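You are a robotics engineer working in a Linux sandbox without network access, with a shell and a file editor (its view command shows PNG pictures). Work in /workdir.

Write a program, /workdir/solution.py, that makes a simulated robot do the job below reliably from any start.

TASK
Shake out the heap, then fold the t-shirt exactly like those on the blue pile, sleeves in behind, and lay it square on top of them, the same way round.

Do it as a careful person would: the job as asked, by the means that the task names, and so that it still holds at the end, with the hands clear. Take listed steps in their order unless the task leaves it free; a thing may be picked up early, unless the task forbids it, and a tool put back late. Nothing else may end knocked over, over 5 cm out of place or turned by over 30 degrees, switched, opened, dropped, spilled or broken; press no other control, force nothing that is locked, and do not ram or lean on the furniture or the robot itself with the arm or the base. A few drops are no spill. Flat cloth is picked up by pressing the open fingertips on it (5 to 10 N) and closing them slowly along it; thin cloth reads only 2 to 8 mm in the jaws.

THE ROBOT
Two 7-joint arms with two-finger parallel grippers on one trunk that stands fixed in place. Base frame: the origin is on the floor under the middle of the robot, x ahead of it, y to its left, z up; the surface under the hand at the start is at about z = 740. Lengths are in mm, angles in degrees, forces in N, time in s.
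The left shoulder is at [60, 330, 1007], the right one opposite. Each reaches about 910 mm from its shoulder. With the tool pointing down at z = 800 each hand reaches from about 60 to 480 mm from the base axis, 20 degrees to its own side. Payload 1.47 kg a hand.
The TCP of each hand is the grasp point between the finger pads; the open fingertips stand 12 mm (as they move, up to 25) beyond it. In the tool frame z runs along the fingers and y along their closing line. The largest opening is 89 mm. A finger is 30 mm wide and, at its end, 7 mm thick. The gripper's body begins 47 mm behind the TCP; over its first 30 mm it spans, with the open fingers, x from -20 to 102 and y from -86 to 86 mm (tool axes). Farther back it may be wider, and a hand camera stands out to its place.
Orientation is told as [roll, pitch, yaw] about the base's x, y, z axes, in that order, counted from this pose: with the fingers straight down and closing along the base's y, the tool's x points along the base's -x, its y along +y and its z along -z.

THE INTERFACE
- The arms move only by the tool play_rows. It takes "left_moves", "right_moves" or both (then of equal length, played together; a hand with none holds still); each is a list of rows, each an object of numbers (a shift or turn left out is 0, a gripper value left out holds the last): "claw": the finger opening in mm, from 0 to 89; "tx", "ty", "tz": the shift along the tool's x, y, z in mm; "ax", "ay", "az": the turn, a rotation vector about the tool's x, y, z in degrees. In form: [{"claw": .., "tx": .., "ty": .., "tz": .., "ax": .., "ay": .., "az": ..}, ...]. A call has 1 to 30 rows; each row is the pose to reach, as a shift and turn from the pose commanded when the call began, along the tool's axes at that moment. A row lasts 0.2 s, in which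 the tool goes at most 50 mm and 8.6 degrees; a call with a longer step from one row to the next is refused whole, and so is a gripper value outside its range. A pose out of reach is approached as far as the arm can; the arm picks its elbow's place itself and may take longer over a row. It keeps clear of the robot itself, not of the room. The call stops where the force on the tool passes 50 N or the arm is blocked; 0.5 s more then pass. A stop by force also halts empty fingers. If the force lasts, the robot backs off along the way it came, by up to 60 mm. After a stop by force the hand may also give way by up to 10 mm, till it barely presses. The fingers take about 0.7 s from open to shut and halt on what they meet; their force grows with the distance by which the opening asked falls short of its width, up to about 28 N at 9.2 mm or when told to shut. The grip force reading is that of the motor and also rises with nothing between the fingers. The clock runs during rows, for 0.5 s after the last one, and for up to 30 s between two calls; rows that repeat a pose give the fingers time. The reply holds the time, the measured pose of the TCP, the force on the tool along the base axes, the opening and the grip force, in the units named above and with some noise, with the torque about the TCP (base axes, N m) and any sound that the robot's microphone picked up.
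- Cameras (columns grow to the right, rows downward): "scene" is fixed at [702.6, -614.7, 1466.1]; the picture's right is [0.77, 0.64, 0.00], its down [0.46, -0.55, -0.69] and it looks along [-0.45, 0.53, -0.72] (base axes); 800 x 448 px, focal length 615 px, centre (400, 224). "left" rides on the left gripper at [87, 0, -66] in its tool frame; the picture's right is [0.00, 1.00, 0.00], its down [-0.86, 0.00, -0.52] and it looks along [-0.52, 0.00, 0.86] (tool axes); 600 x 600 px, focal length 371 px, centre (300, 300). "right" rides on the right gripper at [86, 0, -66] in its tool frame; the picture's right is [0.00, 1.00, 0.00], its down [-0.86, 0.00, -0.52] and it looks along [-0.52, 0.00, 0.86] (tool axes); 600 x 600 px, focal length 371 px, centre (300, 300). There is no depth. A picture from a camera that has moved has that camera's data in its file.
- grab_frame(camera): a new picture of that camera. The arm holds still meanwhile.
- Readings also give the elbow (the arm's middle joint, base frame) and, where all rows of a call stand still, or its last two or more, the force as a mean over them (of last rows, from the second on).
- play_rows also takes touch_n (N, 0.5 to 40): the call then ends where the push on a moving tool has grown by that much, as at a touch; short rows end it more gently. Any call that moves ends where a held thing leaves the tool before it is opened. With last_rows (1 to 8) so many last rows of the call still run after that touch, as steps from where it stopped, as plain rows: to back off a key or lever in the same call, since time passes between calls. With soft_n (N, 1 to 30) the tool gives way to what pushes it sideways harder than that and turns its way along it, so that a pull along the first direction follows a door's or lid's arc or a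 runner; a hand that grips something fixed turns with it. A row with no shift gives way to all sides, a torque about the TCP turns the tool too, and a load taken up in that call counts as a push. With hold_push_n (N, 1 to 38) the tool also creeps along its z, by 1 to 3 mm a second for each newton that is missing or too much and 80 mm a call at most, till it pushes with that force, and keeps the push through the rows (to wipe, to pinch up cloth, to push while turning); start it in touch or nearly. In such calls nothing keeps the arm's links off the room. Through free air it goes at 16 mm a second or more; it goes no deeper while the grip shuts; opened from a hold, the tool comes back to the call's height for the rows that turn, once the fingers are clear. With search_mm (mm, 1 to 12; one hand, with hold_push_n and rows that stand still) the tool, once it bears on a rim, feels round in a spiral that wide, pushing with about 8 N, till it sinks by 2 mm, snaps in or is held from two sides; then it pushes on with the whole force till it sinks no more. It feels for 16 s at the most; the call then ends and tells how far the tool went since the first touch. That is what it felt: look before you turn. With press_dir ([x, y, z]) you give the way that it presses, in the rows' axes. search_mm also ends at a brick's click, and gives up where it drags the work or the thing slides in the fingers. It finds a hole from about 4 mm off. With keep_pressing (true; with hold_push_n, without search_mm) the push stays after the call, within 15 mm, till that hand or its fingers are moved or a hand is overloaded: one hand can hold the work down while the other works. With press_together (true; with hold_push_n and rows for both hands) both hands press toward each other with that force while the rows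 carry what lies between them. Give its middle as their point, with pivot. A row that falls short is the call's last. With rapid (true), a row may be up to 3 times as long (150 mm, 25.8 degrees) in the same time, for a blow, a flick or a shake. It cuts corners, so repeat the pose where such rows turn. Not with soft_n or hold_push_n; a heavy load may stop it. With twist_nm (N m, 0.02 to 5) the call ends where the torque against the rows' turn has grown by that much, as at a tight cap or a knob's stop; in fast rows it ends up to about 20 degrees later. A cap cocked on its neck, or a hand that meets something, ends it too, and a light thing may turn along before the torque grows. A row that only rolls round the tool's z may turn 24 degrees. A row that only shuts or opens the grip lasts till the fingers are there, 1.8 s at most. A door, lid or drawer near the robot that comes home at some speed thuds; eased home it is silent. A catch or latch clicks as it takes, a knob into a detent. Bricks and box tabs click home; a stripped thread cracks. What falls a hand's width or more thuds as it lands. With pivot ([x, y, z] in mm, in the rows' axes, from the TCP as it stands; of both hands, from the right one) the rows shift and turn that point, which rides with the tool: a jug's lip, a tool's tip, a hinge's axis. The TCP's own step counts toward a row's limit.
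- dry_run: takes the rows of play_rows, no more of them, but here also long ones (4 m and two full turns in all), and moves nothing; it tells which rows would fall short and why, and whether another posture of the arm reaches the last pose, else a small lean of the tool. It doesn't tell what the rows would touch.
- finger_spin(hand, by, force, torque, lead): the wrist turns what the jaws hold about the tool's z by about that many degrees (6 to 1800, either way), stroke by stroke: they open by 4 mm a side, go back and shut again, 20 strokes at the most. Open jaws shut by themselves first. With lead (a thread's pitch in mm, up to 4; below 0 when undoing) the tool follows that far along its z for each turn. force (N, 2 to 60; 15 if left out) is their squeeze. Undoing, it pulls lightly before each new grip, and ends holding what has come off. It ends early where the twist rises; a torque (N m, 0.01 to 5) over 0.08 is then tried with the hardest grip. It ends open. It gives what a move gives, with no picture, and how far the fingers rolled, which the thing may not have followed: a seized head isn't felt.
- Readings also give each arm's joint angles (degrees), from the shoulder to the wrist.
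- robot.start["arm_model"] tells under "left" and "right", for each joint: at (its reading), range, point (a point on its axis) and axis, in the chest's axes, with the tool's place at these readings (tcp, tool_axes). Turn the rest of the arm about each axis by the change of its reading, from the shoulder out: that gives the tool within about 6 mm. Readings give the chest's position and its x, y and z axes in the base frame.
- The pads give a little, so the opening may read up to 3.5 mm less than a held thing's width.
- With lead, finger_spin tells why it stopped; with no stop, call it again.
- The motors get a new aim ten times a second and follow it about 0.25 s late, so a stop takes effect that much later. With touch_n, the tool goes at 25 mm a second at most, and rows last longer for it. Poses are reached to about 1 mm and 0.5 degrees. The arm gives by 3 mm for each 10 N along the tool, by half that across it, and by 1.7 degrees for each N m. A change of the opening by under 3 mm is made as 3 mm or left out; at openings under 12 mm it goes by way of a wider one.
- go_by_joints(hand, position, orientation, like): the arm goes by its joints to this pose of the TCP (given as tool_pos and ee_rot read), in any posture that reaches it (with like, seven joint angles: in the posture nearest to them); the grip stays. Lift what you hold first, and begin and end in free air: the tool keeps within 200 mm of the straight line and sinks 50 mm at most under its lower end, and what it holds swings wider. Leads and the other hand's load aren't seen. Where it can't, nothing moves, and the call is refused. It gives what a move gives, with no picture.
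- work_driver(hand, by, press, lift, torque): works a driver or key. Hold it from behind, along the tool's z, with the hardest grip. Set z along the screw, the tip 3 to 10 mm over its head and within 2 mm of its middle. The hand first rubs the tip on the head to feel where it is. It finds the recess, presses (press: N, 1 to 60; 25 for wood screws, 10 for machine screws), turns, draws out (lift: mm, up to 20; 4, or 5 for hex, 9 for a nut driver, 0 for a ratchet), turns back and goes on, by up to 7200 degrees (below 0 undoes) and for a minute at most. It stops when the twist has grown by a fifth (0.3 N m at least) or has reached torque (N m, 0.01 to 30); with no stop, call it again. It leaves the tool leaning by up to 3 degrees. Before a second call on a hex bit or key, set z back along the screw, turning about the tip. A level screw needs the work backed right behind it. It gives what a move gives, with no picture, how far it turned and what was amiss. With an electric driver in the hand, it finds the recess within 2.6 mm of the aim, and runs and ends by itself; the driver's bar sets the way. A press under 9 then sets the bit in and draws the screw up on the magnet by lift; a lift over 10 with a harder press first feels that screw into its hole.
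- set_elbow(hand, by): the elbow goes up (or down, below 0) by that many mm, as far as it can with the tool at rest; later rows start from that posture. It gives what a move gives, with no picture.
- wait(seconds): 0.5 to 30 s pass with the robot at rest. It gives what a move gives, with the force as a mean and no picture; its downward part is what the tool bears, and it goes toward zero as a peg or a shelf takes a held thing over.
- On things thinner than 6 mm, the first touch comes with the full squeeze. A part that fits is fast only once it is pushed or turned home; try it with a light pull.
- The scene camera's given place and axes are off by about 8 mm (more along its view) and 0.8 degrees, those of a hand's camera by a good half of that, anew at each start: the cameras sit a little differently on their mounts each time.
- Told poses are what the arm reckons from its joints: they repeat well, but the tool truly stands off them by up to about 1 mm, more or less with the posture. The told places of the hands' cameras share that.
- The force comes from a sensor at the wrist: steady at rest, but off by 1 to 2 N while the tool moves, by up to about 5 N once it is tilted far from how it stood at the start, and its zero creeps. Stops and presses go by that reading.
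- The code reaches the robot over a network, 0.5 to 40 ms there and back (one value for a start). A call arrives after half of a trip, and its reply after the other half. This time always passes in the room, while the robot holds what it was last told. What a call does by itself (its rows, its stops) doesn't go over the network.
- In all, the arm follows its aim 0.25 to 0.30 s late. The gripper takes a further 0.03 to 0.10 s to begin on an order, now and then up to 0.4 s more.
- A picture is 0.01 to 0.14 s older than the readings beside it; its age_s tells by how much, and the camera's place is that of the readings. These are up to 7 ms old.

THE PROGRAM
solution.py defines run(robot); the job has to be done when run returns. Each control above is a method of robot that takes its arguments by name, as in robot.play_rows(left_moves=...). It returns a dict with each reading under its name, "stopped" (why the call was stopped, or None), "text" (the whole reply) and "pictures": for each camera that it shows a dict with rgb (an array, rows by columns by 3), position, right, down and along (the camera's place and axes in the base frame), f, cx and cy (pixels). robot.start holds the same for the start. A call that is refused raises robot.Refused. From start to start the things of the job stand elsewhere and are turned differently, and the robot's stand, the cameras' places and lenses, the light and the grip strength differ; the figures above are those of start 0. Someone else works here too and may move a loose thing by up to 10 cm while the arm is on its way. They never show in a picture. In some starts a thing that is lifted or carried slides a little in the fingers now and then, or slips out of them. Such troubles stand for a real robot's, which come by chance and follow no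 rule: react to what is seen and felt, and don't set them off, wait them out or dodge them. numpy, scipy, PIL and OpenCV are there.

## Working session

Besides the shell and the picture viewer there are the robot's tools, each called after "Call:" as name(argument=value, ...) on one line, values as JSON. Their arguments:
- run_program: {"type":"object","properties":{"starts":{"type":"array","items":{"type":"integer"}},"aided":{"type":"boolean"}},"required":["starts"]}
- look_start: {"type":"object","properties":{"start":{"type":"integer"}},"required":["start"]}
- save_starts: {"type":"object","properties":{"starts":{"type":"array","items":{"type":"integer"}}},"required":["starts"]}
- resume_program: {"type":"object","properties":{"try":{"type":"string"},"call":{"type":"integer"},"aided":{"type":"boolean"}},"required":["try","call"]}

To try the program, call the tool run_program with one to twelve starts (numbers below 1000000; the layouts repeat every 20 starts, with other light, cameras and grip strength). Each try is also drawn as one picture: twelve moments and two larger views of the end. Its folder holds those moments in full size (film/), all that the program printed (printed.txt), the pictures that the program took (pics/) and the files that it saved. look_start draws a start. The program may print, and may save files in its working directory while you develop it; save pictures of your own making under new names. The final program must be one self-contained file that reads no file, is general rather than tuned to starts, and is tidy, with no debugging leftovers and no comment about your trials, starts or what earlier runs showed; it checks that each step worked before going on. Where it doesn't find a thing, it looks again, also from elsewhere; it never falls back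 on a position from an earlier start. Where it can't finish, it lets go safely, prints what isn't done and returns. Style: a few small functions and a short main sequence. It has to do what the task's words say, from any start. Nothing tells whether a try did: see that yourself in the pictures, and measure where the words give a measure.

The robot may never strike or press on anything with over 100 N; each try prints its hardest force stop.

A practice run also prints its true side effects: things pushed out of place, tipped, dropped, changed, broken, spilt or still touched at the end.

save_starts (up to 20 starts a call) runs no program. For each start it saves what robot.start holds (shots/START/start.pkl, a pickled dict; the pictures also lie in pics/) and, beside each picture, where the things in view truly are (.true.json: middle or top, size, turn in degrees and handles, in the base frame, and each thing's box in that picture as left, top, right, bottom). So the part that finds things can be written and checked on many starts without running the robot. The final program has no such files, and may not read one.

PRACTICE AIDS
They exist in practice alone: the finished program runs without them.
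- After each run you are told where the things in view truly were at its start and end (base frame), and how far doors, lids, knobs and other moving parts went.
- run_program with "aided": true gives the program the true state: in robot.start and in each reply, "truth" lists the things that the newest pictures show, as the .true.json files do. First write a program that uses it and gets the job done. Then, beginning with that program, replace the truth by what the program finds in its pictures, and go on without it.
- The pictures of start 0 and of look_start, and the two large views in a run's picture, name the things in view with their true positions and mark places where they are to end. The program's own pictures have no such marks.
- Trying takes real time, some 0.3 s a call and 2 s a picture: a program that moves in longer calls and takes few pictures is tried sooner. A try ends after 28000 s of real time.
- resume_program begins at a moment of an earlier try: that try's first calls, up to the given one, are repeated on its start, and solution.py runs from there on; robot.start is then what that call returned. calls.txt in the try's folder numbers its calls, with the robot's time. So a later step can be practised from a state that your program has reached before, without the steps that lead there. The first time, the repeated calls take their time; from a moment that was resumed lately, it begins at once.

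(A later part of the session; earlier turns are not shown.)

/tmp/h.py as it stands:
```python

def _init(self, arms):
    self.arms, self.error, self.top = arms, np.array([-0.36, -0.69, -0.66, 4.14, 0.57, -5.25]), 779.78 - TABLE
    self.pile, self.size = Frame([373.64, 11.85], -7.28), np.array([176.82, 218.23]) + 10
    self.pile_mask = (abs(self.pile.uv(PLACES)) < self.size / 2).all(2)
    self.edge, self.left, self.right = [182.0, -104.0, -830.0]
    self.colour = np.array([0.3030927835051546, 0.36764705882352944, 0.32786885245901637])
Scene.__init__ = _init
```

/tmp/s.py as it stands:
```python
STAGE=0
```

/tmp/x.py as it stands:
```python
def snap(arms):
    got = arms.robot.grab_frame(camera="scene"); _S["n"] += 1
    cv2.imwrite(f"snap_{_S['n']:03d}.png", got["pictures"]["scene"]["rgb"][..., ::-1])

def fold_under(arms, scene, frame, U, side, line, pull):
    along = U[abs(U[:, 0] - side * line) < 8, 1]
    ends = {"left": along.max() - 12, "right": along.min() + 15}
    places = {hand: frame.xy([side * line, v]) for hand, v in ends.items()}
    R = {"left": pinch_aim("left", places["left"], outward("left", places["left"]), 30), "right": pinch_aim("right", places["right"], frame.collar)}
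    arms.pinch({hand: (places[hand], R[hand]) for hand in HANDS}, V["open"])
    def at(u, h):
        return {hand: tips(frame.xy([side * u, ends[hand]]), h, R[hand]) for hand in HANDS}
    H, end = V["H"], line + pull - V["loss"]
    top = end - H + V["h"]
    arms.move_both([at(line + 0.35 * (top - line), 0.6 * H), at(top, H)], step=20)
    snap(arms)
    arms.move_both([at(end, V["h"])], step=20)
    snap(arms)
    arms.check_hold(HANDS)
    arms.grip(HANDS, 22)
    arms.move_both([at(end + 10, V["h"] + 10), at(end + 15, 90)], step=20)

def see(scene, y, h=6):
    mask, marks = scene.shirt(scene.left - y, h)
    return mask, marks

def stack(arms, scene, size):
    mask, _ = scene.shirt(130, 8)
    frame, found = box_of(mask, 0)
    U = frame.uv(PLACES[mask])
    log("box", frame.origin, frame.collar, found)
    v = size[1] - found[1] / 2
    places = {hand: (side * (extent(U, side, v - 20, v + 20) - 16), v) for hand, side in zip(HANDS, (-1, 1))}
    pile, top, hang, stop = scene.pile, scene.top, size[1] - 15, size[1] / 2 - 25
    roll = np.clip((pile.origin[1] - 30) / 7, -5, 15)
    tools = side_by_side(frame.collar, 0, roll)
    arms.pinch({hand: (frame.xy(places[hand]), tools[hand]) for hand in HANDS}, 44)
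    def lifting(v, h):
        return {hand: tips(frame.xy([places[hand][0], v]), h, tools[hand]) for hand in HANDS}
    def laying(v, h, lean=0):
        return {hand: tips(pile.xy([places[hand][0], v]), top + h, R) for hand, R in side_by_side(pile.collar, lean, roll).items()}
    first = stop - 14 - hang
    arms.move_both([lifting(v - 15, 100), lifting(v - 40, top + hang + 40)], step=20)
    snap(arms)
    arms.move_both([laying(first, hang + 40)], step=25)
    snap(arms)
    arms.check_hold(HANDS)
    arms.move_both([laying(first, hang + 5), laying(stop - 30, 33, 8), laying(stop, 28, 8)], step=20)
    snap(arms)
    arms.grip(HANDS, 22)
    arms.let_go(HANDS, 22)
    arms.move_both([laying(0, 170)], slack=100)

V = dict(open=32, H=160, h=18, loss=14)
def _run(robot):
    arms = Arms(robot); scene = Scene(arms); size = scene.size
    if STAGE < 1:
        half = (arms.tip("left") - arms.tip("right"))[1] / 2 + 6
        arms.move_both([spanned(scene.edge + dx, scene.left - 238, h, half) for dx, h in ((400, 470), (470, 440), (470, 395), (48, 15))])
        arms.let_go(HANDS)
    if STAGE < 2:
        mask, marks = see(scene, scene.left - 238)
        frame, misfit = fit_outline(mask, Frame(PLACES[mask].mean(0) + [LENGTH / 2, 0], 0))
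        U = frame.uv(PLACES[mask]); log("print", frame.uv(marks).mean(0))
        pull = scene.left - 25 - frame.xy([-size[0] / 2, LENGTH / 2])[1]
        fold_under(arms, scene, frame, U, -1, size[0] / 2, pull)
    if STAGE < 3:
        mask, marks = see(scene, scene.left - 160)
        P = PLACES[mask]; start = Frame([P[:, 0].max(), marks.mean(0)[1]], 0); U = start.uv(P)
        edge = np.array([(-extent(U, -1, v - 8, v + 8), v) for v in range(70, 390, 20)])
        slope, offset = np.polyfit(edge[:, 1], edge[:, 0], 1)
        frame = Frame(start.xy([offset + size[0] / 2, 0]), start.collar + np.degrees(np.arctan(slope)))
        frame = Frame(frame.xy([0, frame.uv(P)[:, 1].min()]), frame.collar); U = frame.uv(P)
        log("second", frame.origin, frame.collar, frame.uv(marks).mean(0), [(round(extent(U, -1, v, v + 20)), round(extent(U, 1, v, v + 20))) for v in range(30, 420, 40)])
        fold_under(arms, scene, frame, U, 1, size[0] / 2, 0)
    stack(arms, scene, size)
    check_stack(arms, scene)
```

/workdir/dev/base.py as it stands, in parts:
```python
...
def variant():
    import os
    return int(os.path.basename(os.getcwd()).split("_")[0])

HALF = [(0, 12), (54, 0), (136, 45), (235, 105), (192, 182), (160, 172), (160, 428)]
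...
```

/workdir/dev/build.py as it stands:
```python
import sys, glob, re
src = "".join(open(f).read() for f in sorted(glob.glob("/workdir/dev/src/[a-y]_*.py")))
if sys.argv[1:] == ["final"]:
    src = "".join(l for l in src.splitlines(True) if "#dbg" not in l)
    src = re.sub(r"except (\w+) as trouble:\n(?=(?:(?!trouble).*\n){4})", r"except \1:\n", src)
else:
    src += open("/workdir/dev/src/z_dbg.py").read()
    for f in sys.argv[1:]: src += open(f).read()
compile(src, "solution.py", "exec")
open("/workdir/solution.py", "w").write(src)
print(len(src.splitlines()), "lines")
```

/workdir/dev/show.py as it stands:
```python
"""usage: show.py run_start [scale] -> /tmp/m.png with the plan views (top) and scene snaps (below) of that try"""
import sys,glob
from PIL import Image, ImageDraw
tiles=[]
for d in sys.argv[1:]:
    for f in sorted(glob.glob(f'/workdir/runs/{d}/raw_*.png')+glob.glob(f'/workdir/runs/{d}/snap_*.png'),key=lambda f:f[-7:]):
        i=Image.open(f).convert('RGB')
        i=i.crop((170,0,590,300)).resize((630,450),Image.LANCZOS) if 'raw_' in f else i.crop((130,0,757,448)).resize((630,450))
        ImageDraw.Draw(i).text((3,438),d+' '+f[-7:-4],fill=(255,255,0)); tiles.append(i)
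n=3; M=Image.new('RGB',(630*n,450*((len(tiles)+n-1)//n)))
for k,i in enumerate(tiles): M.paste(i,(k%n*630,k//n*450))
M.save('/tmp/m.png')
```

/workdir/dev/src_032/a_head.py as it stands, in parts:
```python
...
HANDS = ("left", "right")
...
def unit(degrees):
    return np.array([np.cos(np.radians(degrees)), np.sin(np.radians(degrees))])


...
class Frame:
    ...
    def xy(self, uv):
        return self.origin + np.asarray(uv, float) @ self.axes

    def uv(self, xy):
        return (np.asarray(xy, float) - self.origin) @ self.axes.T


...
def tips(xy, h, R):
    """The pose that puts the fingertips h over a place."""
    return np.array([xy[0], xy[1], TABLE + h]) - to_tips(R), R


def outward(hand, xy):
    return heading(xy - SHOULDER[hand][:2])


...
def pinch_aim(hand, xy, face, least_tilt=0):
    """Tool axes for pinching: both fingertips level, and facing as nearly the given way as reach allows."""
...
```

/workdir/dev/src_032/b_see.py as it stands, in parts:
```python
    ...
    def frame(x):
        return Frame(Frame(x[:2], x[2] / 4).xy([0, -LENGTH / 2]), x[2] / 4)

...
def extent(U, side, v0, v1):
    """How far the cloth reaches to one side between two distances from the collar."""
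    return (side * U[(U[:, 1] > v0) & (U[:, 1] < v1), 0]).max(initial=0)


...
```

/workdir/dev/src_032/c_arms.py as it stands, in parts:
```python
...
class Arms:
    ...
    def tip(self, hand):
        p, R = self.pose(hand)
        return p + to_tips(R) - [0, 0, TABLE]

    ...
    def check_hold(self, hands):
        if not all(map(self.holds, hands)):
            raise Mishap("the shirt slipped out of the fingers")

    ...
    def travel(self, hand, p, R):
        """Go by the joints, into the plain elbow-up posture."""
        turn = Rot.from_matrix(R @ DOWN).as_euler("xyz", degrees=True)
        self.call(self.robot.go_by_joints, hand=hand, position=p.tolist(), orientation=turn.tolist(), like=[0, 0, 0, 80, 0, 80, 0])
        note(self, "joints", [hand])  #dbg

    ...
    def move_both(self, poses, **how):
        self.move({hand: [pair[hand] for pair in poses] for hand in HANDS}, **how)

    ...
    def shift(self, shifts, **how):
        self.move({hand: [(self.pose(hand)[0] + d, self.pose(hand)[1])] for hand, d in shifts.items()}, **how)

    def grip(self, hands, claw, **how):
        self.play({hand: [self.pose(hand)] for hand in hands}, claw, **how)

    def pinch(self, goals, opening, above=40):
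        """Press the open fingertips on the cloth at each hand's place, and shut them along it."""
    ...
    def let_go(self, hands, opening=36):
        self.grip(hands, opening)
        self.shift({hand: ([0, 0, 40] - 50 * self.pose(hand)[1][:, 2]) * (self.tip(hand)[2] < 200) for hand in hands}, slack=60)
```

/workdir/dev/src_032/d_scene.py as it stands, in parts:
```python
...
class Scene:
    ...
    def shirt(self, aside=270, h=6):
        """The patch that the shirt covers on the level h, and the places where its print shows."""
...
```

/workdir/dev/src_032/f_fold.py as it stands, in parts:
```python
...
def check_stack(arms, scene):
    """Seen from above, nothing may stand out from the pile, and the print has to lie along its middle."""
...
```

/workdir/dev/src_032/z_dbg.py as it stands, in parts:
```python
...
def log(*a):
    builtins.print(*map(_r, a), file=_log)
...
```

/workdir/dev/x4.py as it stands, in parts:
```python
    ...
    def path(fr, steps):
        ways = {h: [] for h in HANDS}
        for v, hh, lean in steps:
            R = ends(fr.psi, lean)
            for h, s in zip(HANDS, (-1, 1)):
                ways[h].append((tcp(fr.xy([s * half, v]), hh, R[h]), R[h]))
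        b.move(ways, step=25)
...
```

Call:
run_program(starts=[0], aided=true)

```text
start 0: the program ran to its end; ended at 32 s after 40 calls; force stops 0; side effects: none; picture: runs/034_start0/film.png
truly, at the start (base frame, mm): blue painting t-shirt middle [512.0, -259.0, 772.0], its own corners (two of the hem, then the upper outer ends) [[591.0, -254.0, 741.0], [519.0, -263.0, 741.0], [463.0, -161.0, 741.0], [567.0, -336.0, 741.0]], the middle of its top edge [428.0, -237.0, 745.0], 21% lying open; folded painting t-shirt middle [370.0, 54.0, 771.0], turned -113.0 degrees; folded painting t-shirt middle [379.0, 58.0, 750.0], turned -116.0 degrees; washing basket middle [769.0, 73.0, 782.0], turned 86.0 degrees
truly, at the end (base frame, mm): blue painting t-shirt middle [512.0, -259.0, 772.0], its own corners (two of the hem, then the upper outer ends) [[591.0, -254.0, 741.0], [519.0, -263.0, 741.0], [463.0, -161.0, 741.0], [567.0, -336.0, 741.0]], the middle of its top edge [428.0, -237.0, 745.0], 21% lying open; folded painting t-shirt middle [370.0, 54.0, 771.0], turned -113.0 degrees; folded painting t-shirt middle [379.0, 58.0, 750.0], turned -116.0 degrees
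```

```bash
cd /workdir; grep -v "^#" runs/034_start0/log.txt | cut -c1-420
```

```text
230 out30 -280 [-58.9, 303.9, 1279.0] [138.1, -329.9, 1294.1] every row is in reach
230 out30 -350 [-58.9, 303.9, 1279.0] [138.1, -329.9, 1294.1] left hand would fall short: row 1 (row 1: the arm would meet the other arm; short by 6.0 mm and 0.0 degrees; another posture of the arm reaches the last pose)
230 v0 -280 [83.9, 281.1, 1299.9] [139.1, -330.0, 1294.2] every row is in reach
230 v0 -350 [83.9, 281.1, 1299.9] [139.1, -330.0, 1294.2] every row is in reach
230 -30/15 -280 [50.0, 308.0, 1303.9] [139.1, -330.0, 1294.2] left hand would fall short: row 1, 5 (row 1: the arm would meet the other arm; short by 43.0 mm and 0.0 degrees; another posture of the arm reaches the last pose)
230 -30/15 -350 [50.0, 308.0, 1303.9] [139.1, -330.0, 1294.2] left hand would fall short: row 1, 3, 4, 5 (row 1: the arm would meet the other arm; short by 81.0 mm and 0.0 degrees; another posture of the arm reaches the last pose) | right hand would fall short: row 1 (row 1: the arm would meet the other arm; short by 18.0 mm and 1.0 degrees; another posture of the arm reaches the last pose)
230 -45/25 -280 [32.8, 342.2, 1303.1] [139.1, -330.0, 1294.2] left hand would fall short: row 1, 5 (row 1: the arm would meet the other arm; short by 26.0 mm and 0.0 degrees; another posture of the arm reaches the last pose)
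230 -45/25 -350 [32.8, 342.2, 1303.1] [139.1, -330.0, 1294.2] left hand would fall short: row 1 (row 1: the arm would meet the other arm; short by 56.0 mm and 0.0 degrees; no clear posture reaches the last pose from here; it does with the tool turned by [-14.0, -1.0, -4.0] degrees about the base axes) | right hand would fall short: row 1 (row 1: the arm would meet the other arm; short by 10.0 mm and 0.0 degrees; anot
270 out30 -280 [-25.0, 292.9, 1289.9] [177.0, -355.0, 1279.9] every row is in reach
270 out30 -350 [-25.0, 292.9, 1289.9] [177.0, -355.0, 1279.9] every row is in reach
270 v0 -280 [102.9, 271.9, 1296.0] [177.0, -355.0, 1279.9] every row is in reach
270 v0 -350 [102.9, 271.9, 1296.0] [177.0, -355.0, 1279.9] every row is in reach
270 -30/15 -280 [63.0, 297.9, 1303.0] [177.0, -355.0, 1279.9] left hand would fall short: row 1 (row 1: the arm would meet the other arm; short by 14.0 mm and 0.0 degrees; another posture of the arm reaches the last pose)
270 -30/15 -350 [63.0, 297.9, 1303.0] [177.0, -355.0, 1279.9] left hand would fall short: row 1, 4 (row 1: the arm would meet the other arm; short by 63.0 mm and 0.0 degrees; another posture of the arm reaches the last pose) | right hand would fall short: row 1 (row 1: the arm would meet the other arm; short by 18.0 mm and 1.0 degrees; another posture of the arm reaches the last pose)
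270 -45/25 -280 [51.0, 330.0, 1304.9] [177.0, -355.0, 1279.9] every row is in reach
270 -45/25 -350 [51.0, 330.0, 1304.9] [177.0, -355.0, 1279.9] left hand would fall short: row 1 (row 1: the arm would meet the other arm; short by 62.0 mm and 0.0 degrees; another posture of the arm reaches the last pose) | right hand would fall short: row 1 (row 1: the arm would meet the other arm; short by 18.0 mm and 1.0 degrees; another posture of the arm reaches the last pose)
310 out30 -280 [18.0, 292.0, 1299.1] [212.9, -364.1, 1259.9] every row is in reach
310 out30 -350 [18.0, 292.0, 1299.1] [212.9, -364.1, 1259.9] every row is in reach
310 v0 -280 [118.0, 260.2, 1289.9] [212.9, -364.1, 1259.9] every row is in reach
310 v0 -350 [118.0, 260.2, 1289.9] [212.9, -364.1, 1259.9] left hand would fall short: row 1 (row 1: the arm is stretched; short by 6.0 mm and 0.0 degrees; another posture of the arm reaches the last pose)
310 -30/15 -280 [84.0, 287.2, 1301.1] [212.9, -364.1, 1259.9] every row is in reach
310 -30/15 -350 [84.0, 287.2, 1301.1] [212.9, -364.1, 1259.9] every row is in reach
310 -45/25 -280 [58.1, 311.9, 1303.9] [212.9, -364.1, 1259.9] every row is in reach
310 -45/25 -350 [58.1, 311.9, 1303.9] [212.9, -364.1, 1259.9] left hand would fall short: row 1 (row 1: the arm would meet the other arm; short by 24.0 mm and 0.0 degrees; another posture of the arm reaches the last pose)
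```

```bash
cd /workdir; python3 - <<'E'
s=open('/tmp/x.py').read()
s=s.replace('''    R = {"left": pinch_aim("left", places["left"], outward("left", places["left"]), 30), "right": pinch_aim("right", places["right"], frame.collar)}
''','''    R = {hand: pinch_aim(hand, places[hand], frame.collar) for hand in HANDS}
    arms.travel("right", *tips(places["right"], 220, R["right"]))
    arms.travel("left", *tips((300, -100), 220, R["left"]))
''')
s=s.replace('''for dx, h in ((400, 470), (470, 440), (470, 395), (48, 15))])
        arms.let_go(HANDS)''','''for dx, h in ((400, 470), (520, 440), (520, 395), (100, 25), (75, 12))])
        arms.grip(HANDS, 16)
        arms.shift({hand: [-35, 0, 5] for hand in HANDS})
        arms.let_go(HANDS, 16)''')
s=s.replace("fold_under(arms, scene, frame, U, -1, size[0] / 2, pull)","fold_under(arms, scene, frame, U, -1, size[0] / 2 - 6, pull)")
s=s.replace("fold_under(arms, scene, frame, U, 1, size[0] / 2, 0)","fold_under(arms, scene, frame, U, 1, size[0] / 2 - 6, 0)")
open('/tmp/x.py','w').write(s)
E
python3 dev/build.py /tmp/h.py /tmp/x.py /tmp/s.py
```

```text
863 lines
```

Call:
resume_program(try="032_start37", call=81, aided=true)

```text
start 37: the program ran to its end; ended at 322 s after 67 calls; force stops 0; side effects: none; picture: runs/035_start37/film.png
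truly, at the start (base frame, mm): blue painting t-shirt middle [518.0, -241.0, 772.0], its own corners (two of the hem, then the upper outer ends) [[439.0, -245.0, 741.0], [511.0, -236.0, 741.0], [567.0, -339.0, 741.0], [463.0, -164.0, 741.0]], the middle of its top edge [602.0, -263.0, 745.0], 20% lying open; folded painting t-shirt middle [372.0, 12.0, 771.0], turned -97.0 degrees; folded painting t-shirt middle [382.0, 9.0, 750.0], turned -99.0 degrees; washing basket middle [796.0, 51.0, 782.0], turned 98.0 degrees
truly, at the end (base frame, mm): blue painting t-shirt middle [376.0, 26.0, 798.0], its own corners (two of the hem, then the upper outer ends) [[459.0, 105.0, 780.0], [409.0, -47.0, 783.0], [430.0, -9.0, 784.0], [420.0, 47.0, 789.0]], the middle of its top edge [488.0, 3.0, 783.0], 30% lying open; folded painting t-shirt middle [372.0, 12.0, 771.0], turned -97.0 degrees; folded painting t-shirt middle [382.0, 9.0, 750.0], turned -99.0 degrees
```

```bash
cd /workdir; cut -c1-200 runs/035_start37/log.txt | sed 's/stopped in row.*now l/touch/'; python3 dev/show.py 035_start37
```

```text
#1 [25s 182]   | l [256, -196, 12] F[0.5, -3.1, 0.4] w3.1 g28 j-10 | r [257, -488, 12] F[0.2, 2.8, 0.0] w3.1 g28 j63
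#2 [28s 183]  claw16  | l [256, -195, 12] F[0.2, -0.4, 0.4] w16.0 g0 j-10 | r [258, -489, 12] F[-0.1, 0.3, -0.2] w16.4 g0 j63
#3 [33s 185]   | l [223, -195, 16] F[0.0, -0.3, 0.4] w16.0 g0 j-7 | r [223, -489, 17] F[0.1, 0.2, -0.3] w16.4 g0 j62
#4 [35s 186]  claw16  | l [221, -196, 17] F[0.1, -0.4, 0.1] w16.0 g0 j-6 | r [223, -489, 17] F[0.1, 0.3, -0.2] w16.4 g0 j62
#5 [37s 188]   | l [221, -195, 107] F[0.3, -0.4, 0.3] w16.0 g0 j-10 | r [223, -489, 107] F[-0.1, 0.2, -0.2] w16.4 g0 j61
#6 [39s 191]  claw89  | l [380, 225, 341] F[0.5, -0.7, 0.3] w88.8 g0 j6
#7 [41s 194]  claw89  | r [400, -340, 564] F[0.2, 0.3, -0.1] w88.8 g0 j4
#8 look [[[231.0, -190.0, 753.0], [220.0, -477.0, 757.0], [551.0, -566.0, 747.0], [557.0, -205.0, 752.0]], [635.0, -336.0, 742.0], 0.91, 771.0]
fit [643.42, -336.2] -0.1 [6.61, 8.32, 9.54, 9.59, 10.86]
print [6.25, 140.07]
#9 [43s 197] joints  | r [609, -249, 220] F[-0.1, 0.1, -0.1] w88.8 g0 j8
#10 [46s 199] joints  | l [300, -100, 220] F[0.3, -0.4, 0.5] w88.8 g0 j62
#11 [48s 200]  claw32  | r [609, -248, 80] F[0.3, 0.4, 0.4] w31.5 g0 j8
#12 [49s 202]  claw32  | l [230, -248, 80] F[0.6, -0.2, 0.3] w31.5 g0 j81
#13 [51s 203]   | l [230, -247, 40] F[0.2, -0.4, 0.2] w31.5 g0 j82 | r [611, -248, 41] F[-0.4, 0.2, -0.2] w31.5 g0 j8
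#14 [55s 206] touch_n touchi | l [230, -249, 2] F[0.0, -0.5, 1.5] w31.5 g0 j83
#15 [78s 211] hold_push_n press_dir claw0  | l [230, -250, 2] F[-0.4, 0.2, 6.9] w4.4 g6 j82
#16 [89s 214] touch_n touch | r [610, -248, 2] F[0.0, 0.0, 1.8] w31.5 g0 j8
#17 [116s 219] hold_push_n press_dir claw0  | r [611, -248, 2] F[-0.7, -0.3, 6.8] w4.0 g7 j9
#18 [120s 220]  claw0  | l [230, -250, 2] F[0.4, -0.8, 1.7] w4.4 g6 j82 | r [611, -248, 2] F[-0.8, -0.4, 7.0] w4.0 g7 j9
#19 [137s 222]   | l [230, -290, 159] F[0.5, -0.5, -0.3] w4.0 g6 j80 | r [608, -292, 155] F[-0.4, 0.4, -0.6] w3.6 g6 j4
#21 [171s 226]   | l [230, -149, 19] F[0.6, -0.4, 0.2] w4.0 g5 j79 | r [608, -149, 18] F[0.1, 0.3, 0.1] w3.6 g6 j19
#23 [181s 228]  claw22  | l [230, -149, 19] F[0.3, -0.5, 0.3] w22.1 g0 j79 | r [609, -149, 17] F[0.2, 0.2, 0.1] w21.6 g0 j19
#24 [185s 229]   | l [230, -134, 90] F[0.2, -0.9, 0.2] w22.1 g0 j74 | r [609, -134, 91] F[0.0, 0.2, 0.1] w21.6 g0 j21
#25 [186s 232]  claw89  | l [381, 225, 341] F[0.4, -1.3, -0.1] w88.8 g0 j10
#26 [188s 235]  claw89  | r [400, -265, 564] F[0.1, 0.4, -0.5] w88.4 g0 j12
#27 look [[[226.0, -196.0, 742.0], [212.0, -361.0, 757.0], [533.0, -476.0, 747.0], [531.0, -207.0, 742.0]], [631.0, -239.0, 742.0], 0.73, 767.0]
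second [640.2, -234.69] -0.2 [2.06, 138.46] [[99, 145], [96, 210], [94, 246], [92, 218], [92, 154], [90, 150], [92, 148], [94, 146], [97, 143], [93, 141]]
#28 [190s 237] joints  | r [607, -322, 219] F[-0.2, 0.4, -0.3] w88.4 g0 j1
#29 [192s 240] joints  | l [301, -100, 220] F[0.1, -0.6, 0.2] w88.8 g0 j61
#30 [193s 241]  claw32  | r [607, -323, 80] F[0.1, 0.4, 0.1] w32.3 g0 j1
#31 [196s 245]  claw32  | l [223, -321, 80] F[0.0, -0.3, 0.2] w31.5 g0 j92
#32 [197s 246]   | l [222, -321, 39] F[0.1, -0.5, 0.0] w31.5 g0 j94 | r [607, -322, 40] F[0.1, 0.2, 0.1] w32.3 g0 j1
#33 [204s 249] touch_n touchi | l [221, -321, 2] F[0.5, -0.8, 1.9] w31.5 g0 j94
#34 [236s 254] hold_push_n press_dir claw0  | l [221, -322, 2] F[0.0, -0.2, 7.2] w3.6 g3 j94
#35 [251s 257] touch_n touch | r [608, -321, 2] F[0.2, 0.4, 1.4] w32.3 g0 j1
#36 [282s 262] hold_push_n press_dir claw0  | r [608, -322, 2] F[-0.6, 0.3, 6.6] w5.2 g5 j1
#37 [285s 263]  claw0  | l [221, -322, 2] F[0.5, -1.0, 2.1] w2.1 g27 j94 | r [608, -322, 2] F[-0.5, 0.3, 6.8] w5.2 g6 j1
#38 [301s 266]   | l [223, -164, 159] F[0.8, -0.4, 0.1] w2.1 g28 j85 | r [607, -166, 155] F[-0.2, 0.3, -0.1] w4.4 g4 j18
#40 [316s 269]   | l [222, -309, 19] F[0.4, -0.2, 0.3] w2.1 g28 j94 | r [607, -308, 19] F[-0.1, 0.6, 0.3] w4.8 g4 j3
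#42 [321s 270]  claw22  | l [221, -309, 19] F[0.5, -0.6, 0.2] w22.1 g0 j94 | r [607, -308, 18] F[-0.1, 0.3, 0.1] w21.6 g0 j3
#43 [324s 272]   | l [222, -321, 91] F[0.1, -0.6, -0.4] w22.1 g0 j92 | r [607, -323, 90] F[0.2, 0.2, 0.3] w21.6 g0 j1
#44 [326s 275]  claw89  | l [379, 226, 339] F[0.2, -0.7, -0.1] w88.8 g0 j-6
#45 [328s 278]  claw89  | r [398, -234, 565] F[-0.1, 0.5, -0.1] w88.4 g0 j14
#46 look [[[228.0, -200.0, 742.0], [225.0, -273.0, 742.0], [553.0, -247.0, 744.0], [531.0, -209.0, 742.0]], [632.0, -237.0, 742.0], 0.48, 779.0]
box [432.0, -226.0] 0.0 [184.0, 432.0]
#47 [331s 282]  claw44  | r [420, -283, 79] F[-0.2, 0.1, -0.3] w43.7 g0 j-120
#48 [332s 284]  claw44  | l [420, -156, 80] F[-0.8, -0.3, 0.1] w44.3 g0 j-78
#49 [333s 285]   | l [420, -157, 41] F[0.0, 0.3, -0.1] w44.3 g0 j-84 | r [420, -282, 40] F[0.0, 0.2, -0.1] w43.7 g0 j-133
#50 [339s 288] touch_n touchi | l [421, -156, 4] F[0.2, -0.3, 1.9] w44.3 g0 j-87
#51 [347s 289] hold_push_n press_dir claw0  | l [419, -157, 5] F[-1.9, 0.4, 7.5] w6.7 g16 j-88
#52 [358s 292] touch_n touch | r [420, -282, 3] F[-0.3, 0.2, 2.0] w44.1 g0 j-144
#53 [388s 297] hold_push_n press_dir claw0  | r [420, -282, 4] F[-0.7, -0.5, 6.6] w5.7 g4 j-144
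#54 [392s 298]  claw0  | l [419, -157, 5] F[-0.4, -0.2, 2.2] w6.3 g16 j-88 | r [420, -282, 4] F[-0.9, -0.4, 6.6] w5.7 g4 j-144
#55 [407s 302]   | l [461, -156, 292] F[-0.3, -0.2, -0.4] w6.3 g15 j-59 | r [459, -282, 291] F[0.0, 0.3, -0.4] w3.1 g28 j-94
#57 [425s 304]   | l [518, 63, 293] F[-0.5, -0.4, -0.1] w6.3 g15 j-93 | r [503, -60, 293] F[-0.2, 0.1, -0.3] w3.1 g28 j-72
#59 [466s 309]   | l [294, 95, 69] F[-0.2, -0.2, 0.1] w6.1 g14 j-130 | r [278, -34, 67] F[0.2, 0.3, 0.2] w3.1 g28 j-93
#61 [473s 310]  claw22  | l [294, 95, 69] F[-0.6, -0.3, 0.0] w22.1 g0 j-130 | r [279, -34, 67] F[0.1, 0.3, 0.0] w22.1 g0 j-93
#62 [477s 310]  claw22  | l [294, 95, 69] F[-0.5, -0.4, -0.1] w22.1 g0 j-130 | r [279, -34, 67] F[-0.1, 0.3, 0.0] w22.1 g0 j-93
#63 [481s 312]   | l [292, 124, 150] F[-0.3, -0.3, 0.6] w22.1 g0 j-111 | r [269, -57, 150] F[-0.2, 0.5, 0.3] w22.1 g0 j-61
#64 [482s 314]   | l [383, 81, 209] F[-0.5, 0.0, 0.3] w22.1 g0 j-102 | r [366, -42, 210] F[-0.2, 0.2, 0.1] w22.1 g0 j-68
#65 [484s 318]  claw89  | l [300, 520, 341] F[0.0, -0.6, 0.3] w88.8 g0 j-15
#66 [486s 322]  claw89  | r [355, 12, 420] F[-0.2, 0.3, -0.1] w88.8 g0 j47
#67 look [[[459.0, 105.0, 780.0], [409.0, -47.0, 783.0], [430.0, -9.0, 784.0], [420.0, 47.0, 789.0]], [488.0, 3.0, 783.0], 0.3, 833.0]
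CHECK 21.6 [-115.01, -119.29] [113.31, 115.74] 569 [3.8, 23.08] [186.82, 228.23]
RESULT {'corners': [[71.0, 90.0], [101.0, -94.0], [-112.0, -95.0], [-90.0, 99.0]], 'neck': [-5.0, -116.0], 'own': [[-103.0, -75.0], [54.0, -44.0], [14.0, -60.0], [-41.0, -43.0]], 'top': 833.0, 'est': 
```

View /tmp/m.png

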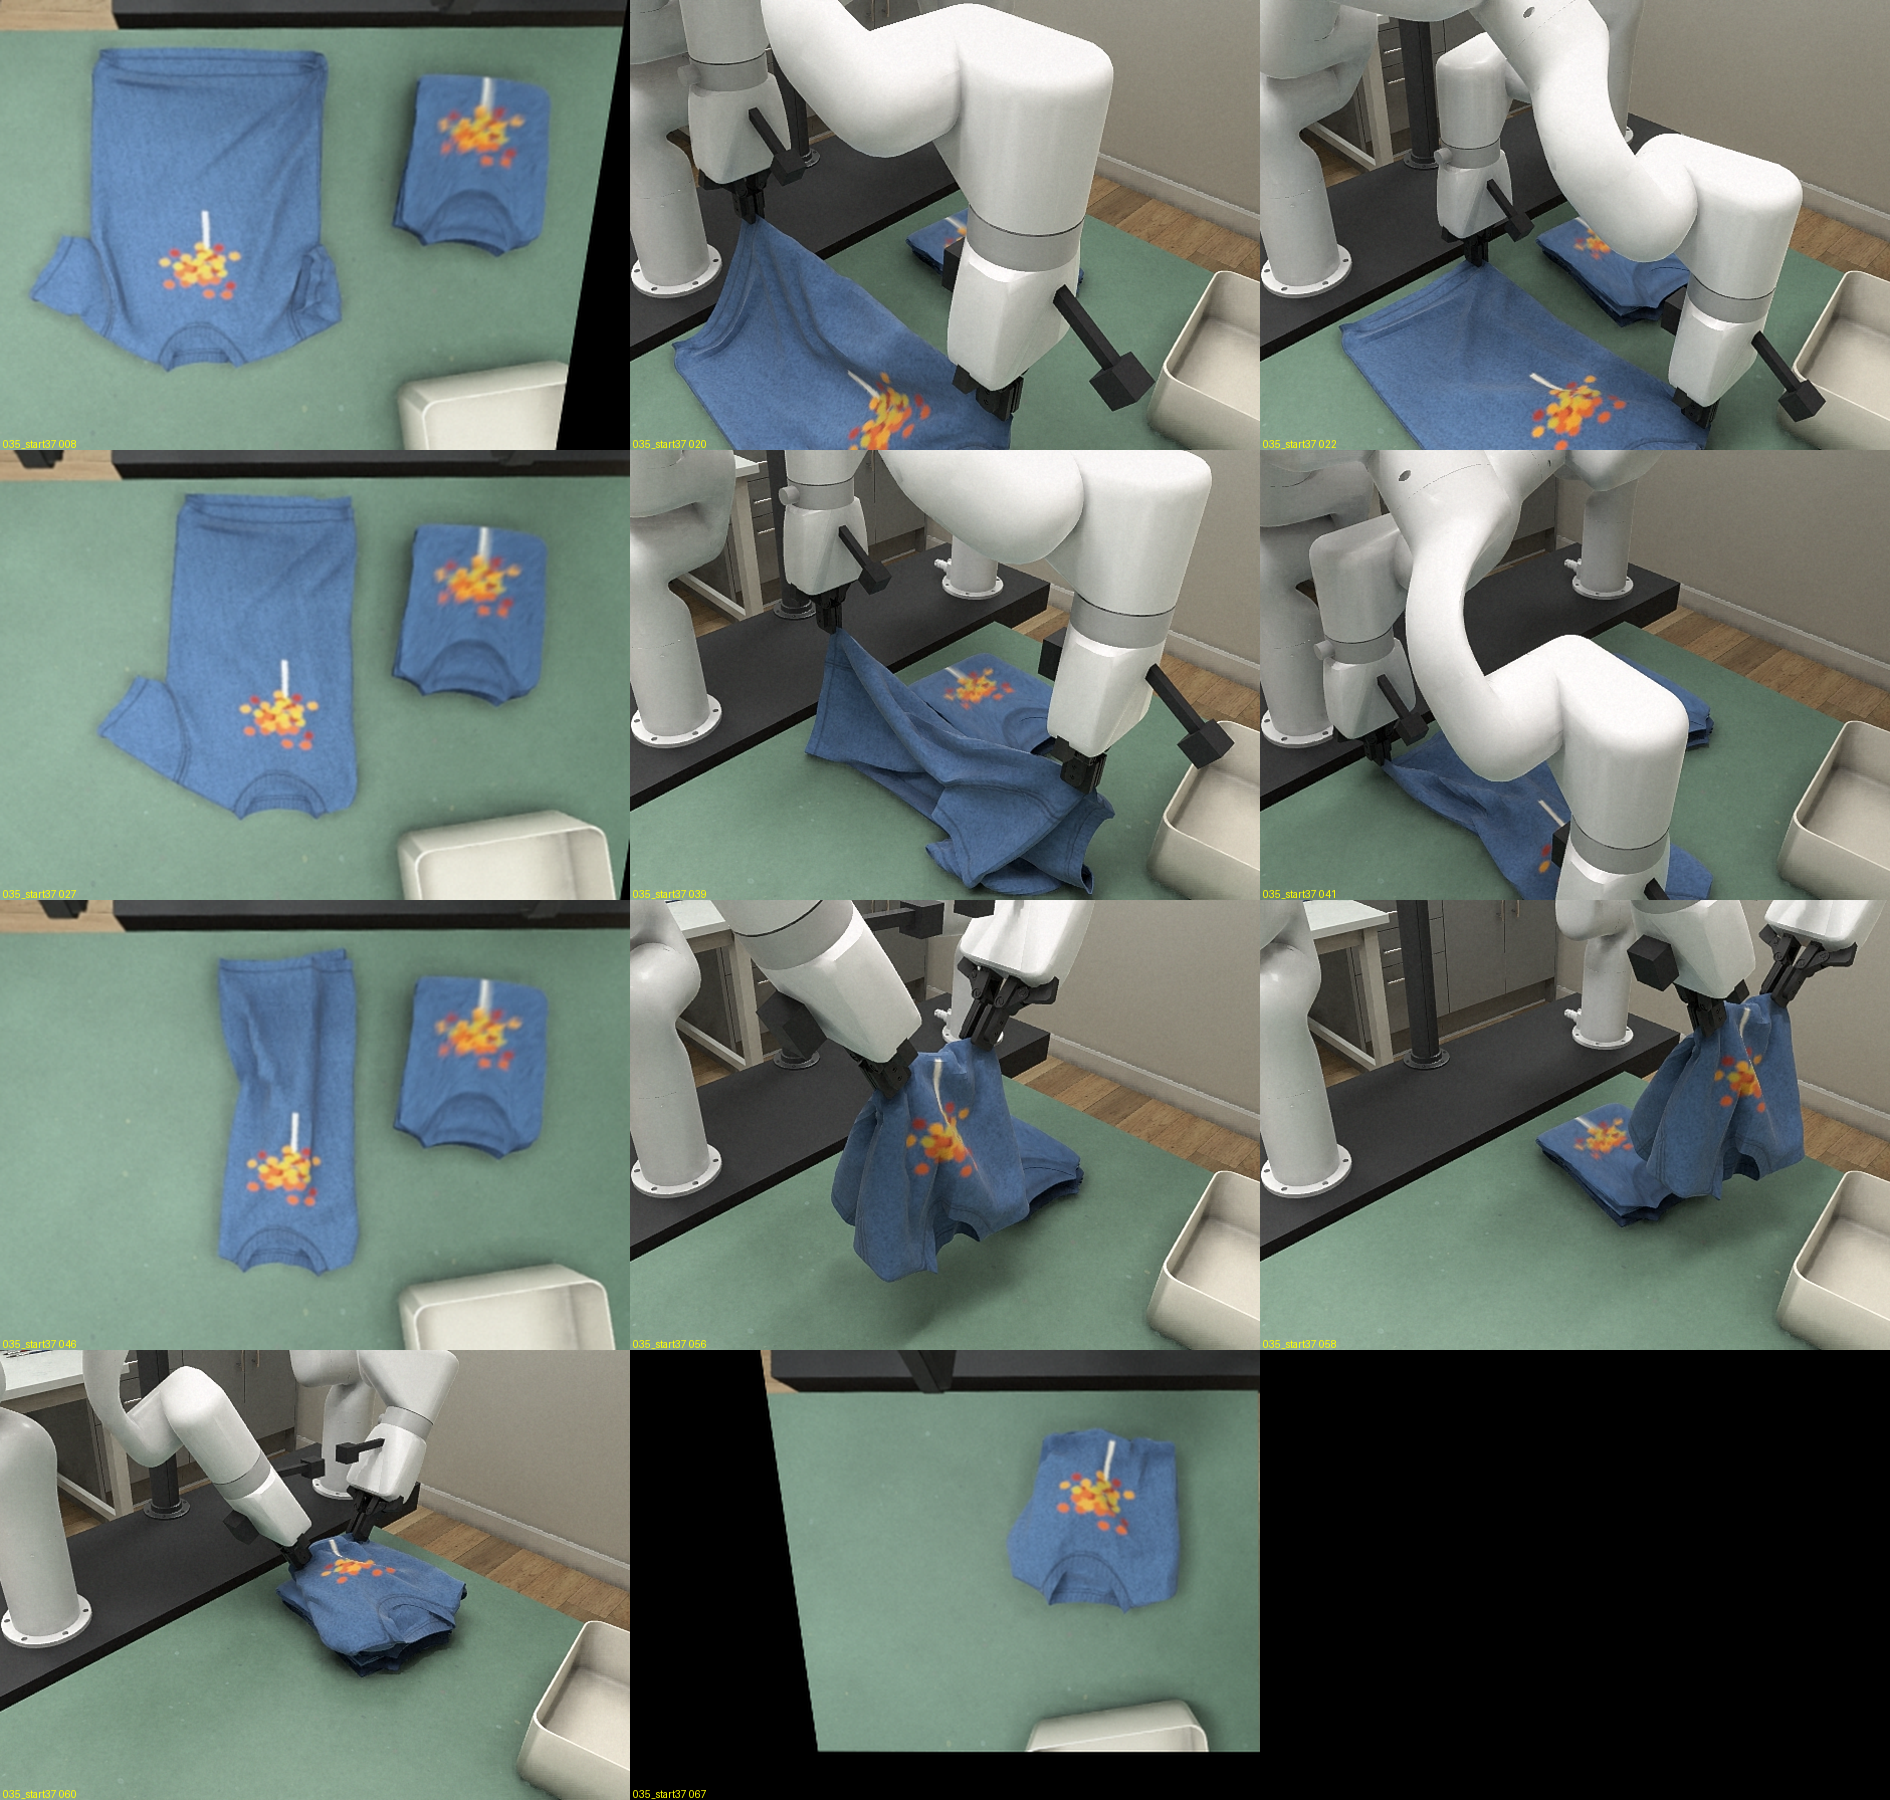

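```bash
cd /workdir; ls runs/035_start37/film runs/035_start37/pics | tail -40 | tr '\n' ' '; python3 -c "
from PIL import Image
import glob
fs=[sorted(glob.glob(f'/workdir/runs/{r}/film/*'))[-2:] for r in ('035_start37','032_start46','031_start28')]
print(fs)
print([Image.open(f).size for x in fs for f in x]); print(Image.open('/workdir/runs/035_start37/film.png').size)"
```

```text
runs/035_start37/film: 00_175s.png 01_185s.png 02_211s.png 03_222s.png 04_226s.png 05_240s.png 06_266s.png 07_269s.png 08_302s.png 09_302s.png 10_309s.png 11_322s.png  runs/035_start37/pics: 115_right.json 115_right.png 130_scene.json 130_scene.png 132_scene.json 132_scene.png 137_right.json 137_right.png 151_scene.json 151_scene.png 153_scene.json 153_scene.png 158_right.json 158_right.png 170_scene.json 170_scene.png 172_scene.json 172_scene.png 174_scene.json 174_scene.png 181_right.json 181_right.png [['/workdir/runs/035_start37/film/10_309s.png', '/workdir/runs/035_start37/film/11_322s.png'], ['/workdir/runs/032_start46/film/10_367s.png', '/workdir/runs/032_start46/film/11_456s.png'], ['/workdir/runs/031_start28/film/10_394s.png', '/workdir/runs/031_start28/film/11_468s.png']]
[(640, 400), (640, 400), (640, 400), (640, 400), (640, 400), (640, 400)]
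(1280, 1000)
```

View /workdir/runs/035_start37/film.png

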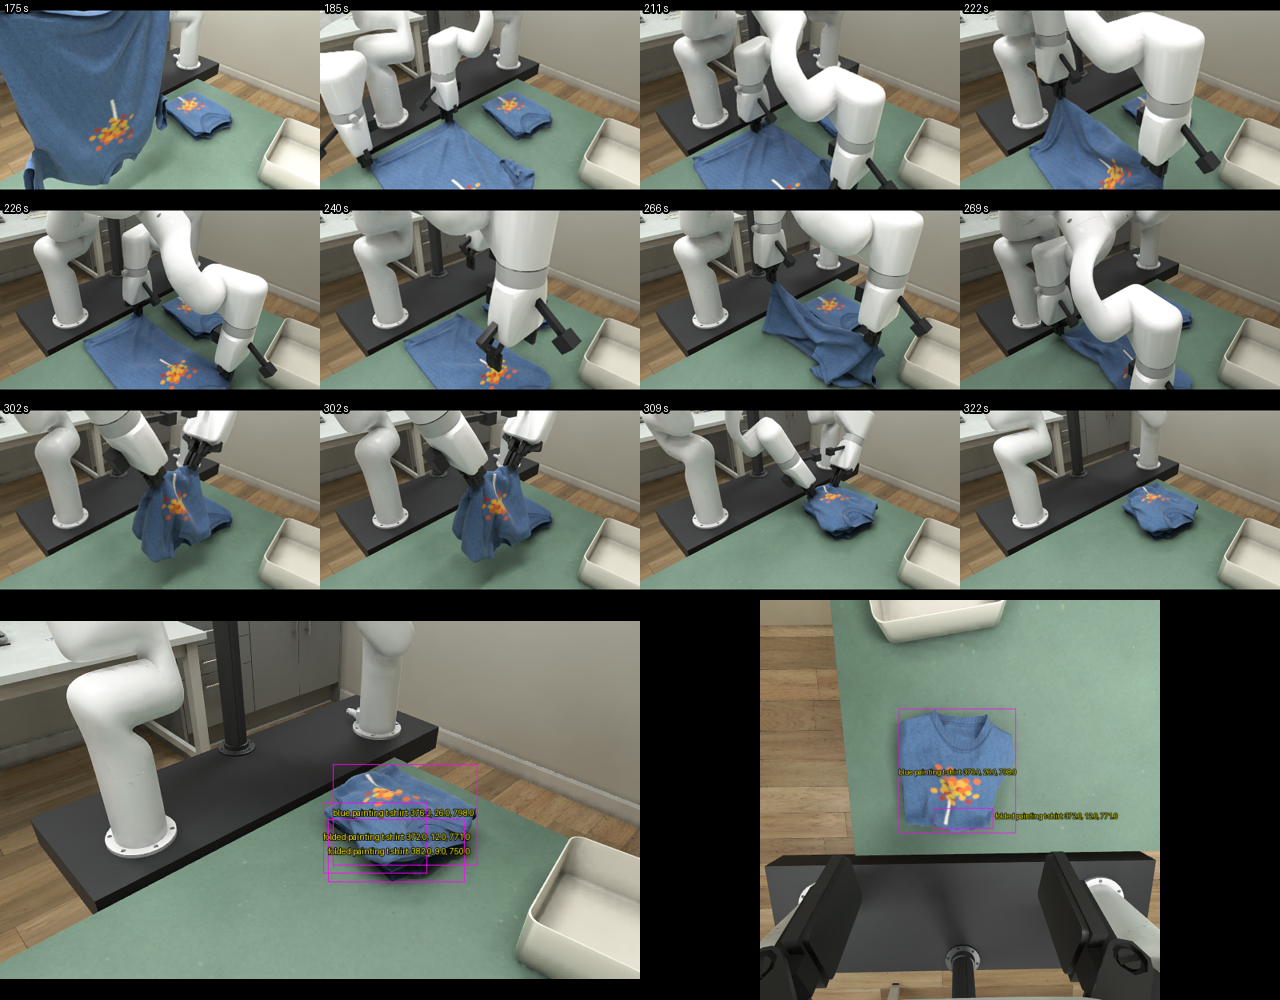

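```bash
cd /workdir; python3 - <<'E'
s=open('/tmp/x.py').read()
a=s.index("def fold_under"); b=s.index("def see(")
s=s[:a]+'''def fold_under(arms, scene, frame, U, side, line, pull):
    along = U[abs(U[:, 0] - side * line) < 8, 1]
    ends = {"left": along.max() - V["inset"], "right": along.min() + 15}
    places = {hand: frame.xy([side * line, v]) for hand, v in ends.items()}
    R = {hand: pinch_aim(hand, places[hand], frame.collar) for hand in HANDS}
    arms.travel("right", *tips(places["right"], 220, R["right"]))
    arms.travel("left", *tips((300, -100), 220, R["left"]))
    arms.pinch({hand: (places[hand], R[hand]) for hand in HANDS}, V["open"])
    def at(u, h):
        return {hand: tips(frame.xy([side * u, ends[hand]]), h, R[hand]) for hand in HANDS}
    H, end = V["H"], line + pull - V["loss"]
    top = end - V["slope"] * (H - V["h"])
    arms.move_both([at(line + 0.15 * (top - line), 0.35 * H)], step=20)
    d = np.r_[unit(frame.collar), 0] * 25
    arms.shift({"left": -d, "right": d}, touch_n=V["taut"])
    ends = {hand: frame.uv(arms.tip(hand)[:2])[1] for hand in HANDS}
    arms.move_both([at(line + 0.35 * (top - line), 0.6 * H), at(top, H)], step=20)
    snap(arms)
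    arms.move_both([at(end, V["h"])], step=20)
    arms.check_hold(HANDS)
    arms.grip(HANDS, 22)
    arms.move_both([at(end + 10, V["h"] + 10), at(end + 15, 90)], step=20)

'''+s[b:]
s=s.replace('''    log("box", frame.origin, frame.collar, found)
''','''    log("box", frame.origin, frame.collar, found, frame.uv(marks).mean(0), [(round(extent(U, -1, v, v + 20)), round(extent(U, 1, v, v + 20))) for v in range(-180, 200, 40)])
    if V.get("stop"): return
''').replace("mask, _ = scene.shirt(130, 8)","mask, marks = scene.shirt(130, 8)").replace("    check_stack(arms, scene)","    if not V.get('stop'): check_stack(arms, scene)")
s=s.replace("V = dict(open=32, H=160, h=18, loss=14)","import os\nRUN = int(os.path.basename(os.getcwd())[:3])\nV = dict(open=32, H=160, h=18, loss=14, inset=12, slope=1, taut=2)")
open('/tmp/x.py','w').write(s)
E
cat > /tmp/s.py <<'E'
STAGE=2
V.update({36: dict(H=150, loss=4, inset=12, stop=1), 37: dict(H=110, loss=4, inset=5, open=40, stop=1), 38: dict(H=140, loss=0, inset=18, open=44, slope=0.8, stop=1)}[RUN]); log(V)
E
python3 dev/build.py /tmp/h.py /tmp/x.py /tmp/s.py; sed -n 133,140p runs/035_start37/calls.txt
```

```text
870 lines
133 291.8 s play_rows
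134 297.4 s play_rows
135 298.1 s play_rows
136 301.7 s play_rows
137 301.7 s grab_frame
138 304.4 s play_rows
139 304.4 s grab_frame
140 308.6 s play_rows
```

Call:
resume_program(try="035_start37", call=108, aided=true)

```text
start 37: the program ran to its end; ended at 286 s after 24 calls; force stops 0; side effects: none; picture: runs/036_start37/film.png
truly, at the start (base frame, mm): blue painting t-shirt middle [518.0, -241.0, 772.0], its own corners (two of the hem, then the upper outer ends) [[439.0, -245.0, 741.0], [511.0, -236.0, 741.0], [567.0, -339.0, 741.0], [463.0, -164.0, 741.0]], the middle of its top edge [602.0, -263.0, 745.0], 20% lying open; folded painting t-shirt middle [372.0, 12.0, 771.0], turned -97.0 degrees; folded painting t-shirt middle [382.0, 9.0, 750.0], turned -99.0 degrees; washing basket middle [796.0, 51.0, 782.0], turned 98.0 degrees
truly, at the end (base frame, mm): blue painting t-shirt middle [449.0, -241.0, 748.0], its own corners (two of the hem, then the upper outer ends) [[236.0, -210.0, 742.0], [218.0, -324.0, 742.0], [542.0, -242.0, 751.0], [532.0, -210.0, 742.0]], the middle of its top edge [640.0, -247.0, 742.0], 55% lying open; folded painting t-shirt middle [372.0, 12.0, 771.0], turned -97.0 degrees; folded painting t-shirt middle [382.0, 9.0, 750.0], turned -99.0 degrees
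```

Call:
resume_program(try="035_start37", call=108, aided=true)

```text
start 37: the program ran to its end; ended at 285 s after 24 calls; force stops 0; side effects: none; picture: runs/037_start37/film.png
truly, at the start (base frame, mm): blue painting t-shirt middle [518.0, -241.0, 772.0], its own corners (two of the hem, then the upper outer ends) [[439.0, -245.0, 741.0], [511.0, -236.0, 741.0], [567.0, -339.0, 741.0], [463.0, -164.0, 741.0]], the middle of its top edge [602.0, -263.0, 745.0], 20% lying open; folded painting t-shirt middle [372.0, 12.0, 771.0], turned -97.0 degrees; folded painting t-shirt middle [382.0, 9.0, 750.0], turned -99.0 degrees; washing basket middle [796.0, 51.0, 782.0], turned 98.0 degrees
truly, at the end (base frame, mm): blue painting t-shirt middle [452.0, -245.0, 748.0], its own corners (two of the hem, then the upper outer ends) [[239.0, -214.0, 742.0], [226.0, -334.0, 742.0], [541.0, -288.0, 741.0], [535.0, -212.0, 742.0]], the middle of its top edge [639.0, -249.0, 742.0], 54% lying open; folded painting t-shirt middle [372.0, 12.0, 771.0], turned -97.0 degrees; folded painting t-shirt middle [382.0, 9.0, 750.0], turned -99.0 degrees
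```

Call:
resume_program(try="035_start37", call=108, aided=true)

```text
start 37: the program ran to its end; ended at 279 s after 23 calls; force stops 0; side effects: none; picture: runs/038_start37/film.png
truly, at the start (base frame, mm): blue painting t-shirt middle [518.0, -241.0, 772.0], its own corners (two of the hem, then the upper outer ends) [[439.0, -245.0, 741.0], [511.0, -236.0, 741.0], [567.0, -339.0, 741.0], [463.0, -164.0, 741.0]], the middle of its top edge [602.0, -263.0, 745.0], 20% lying open; folded painting t-shirt middle [372.0, 12.0, 771.0], turned -97.0 degrees; folded painting t-shirt middle [382.0, 9.0, 750.0], turned -99.0 degrees; washing basket middle [796.0, 51.0, 782.0], turned 98.0 degrees
truly, at the end (base frame, mm): blue painting t-shirt middle [435.0, -247.0, 748.0], its own corners (two of the hem, then the upper outer ends) [[225.0, -205.0, 742.0], [218.0, -356.0, 747.0], [513.0, -266.0, 741.0], [527.0, -212.0, 741.0]], the middle of its top edge [622.0, -262.0, 742.0], 56% lying open; folded painting t-shirt middle [372.0, 12.0, 771.0], turned -97.0 degrees; folded painting t-shirt middle [382.0, 9.0, 750.0], turned -99.0 degrees
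```

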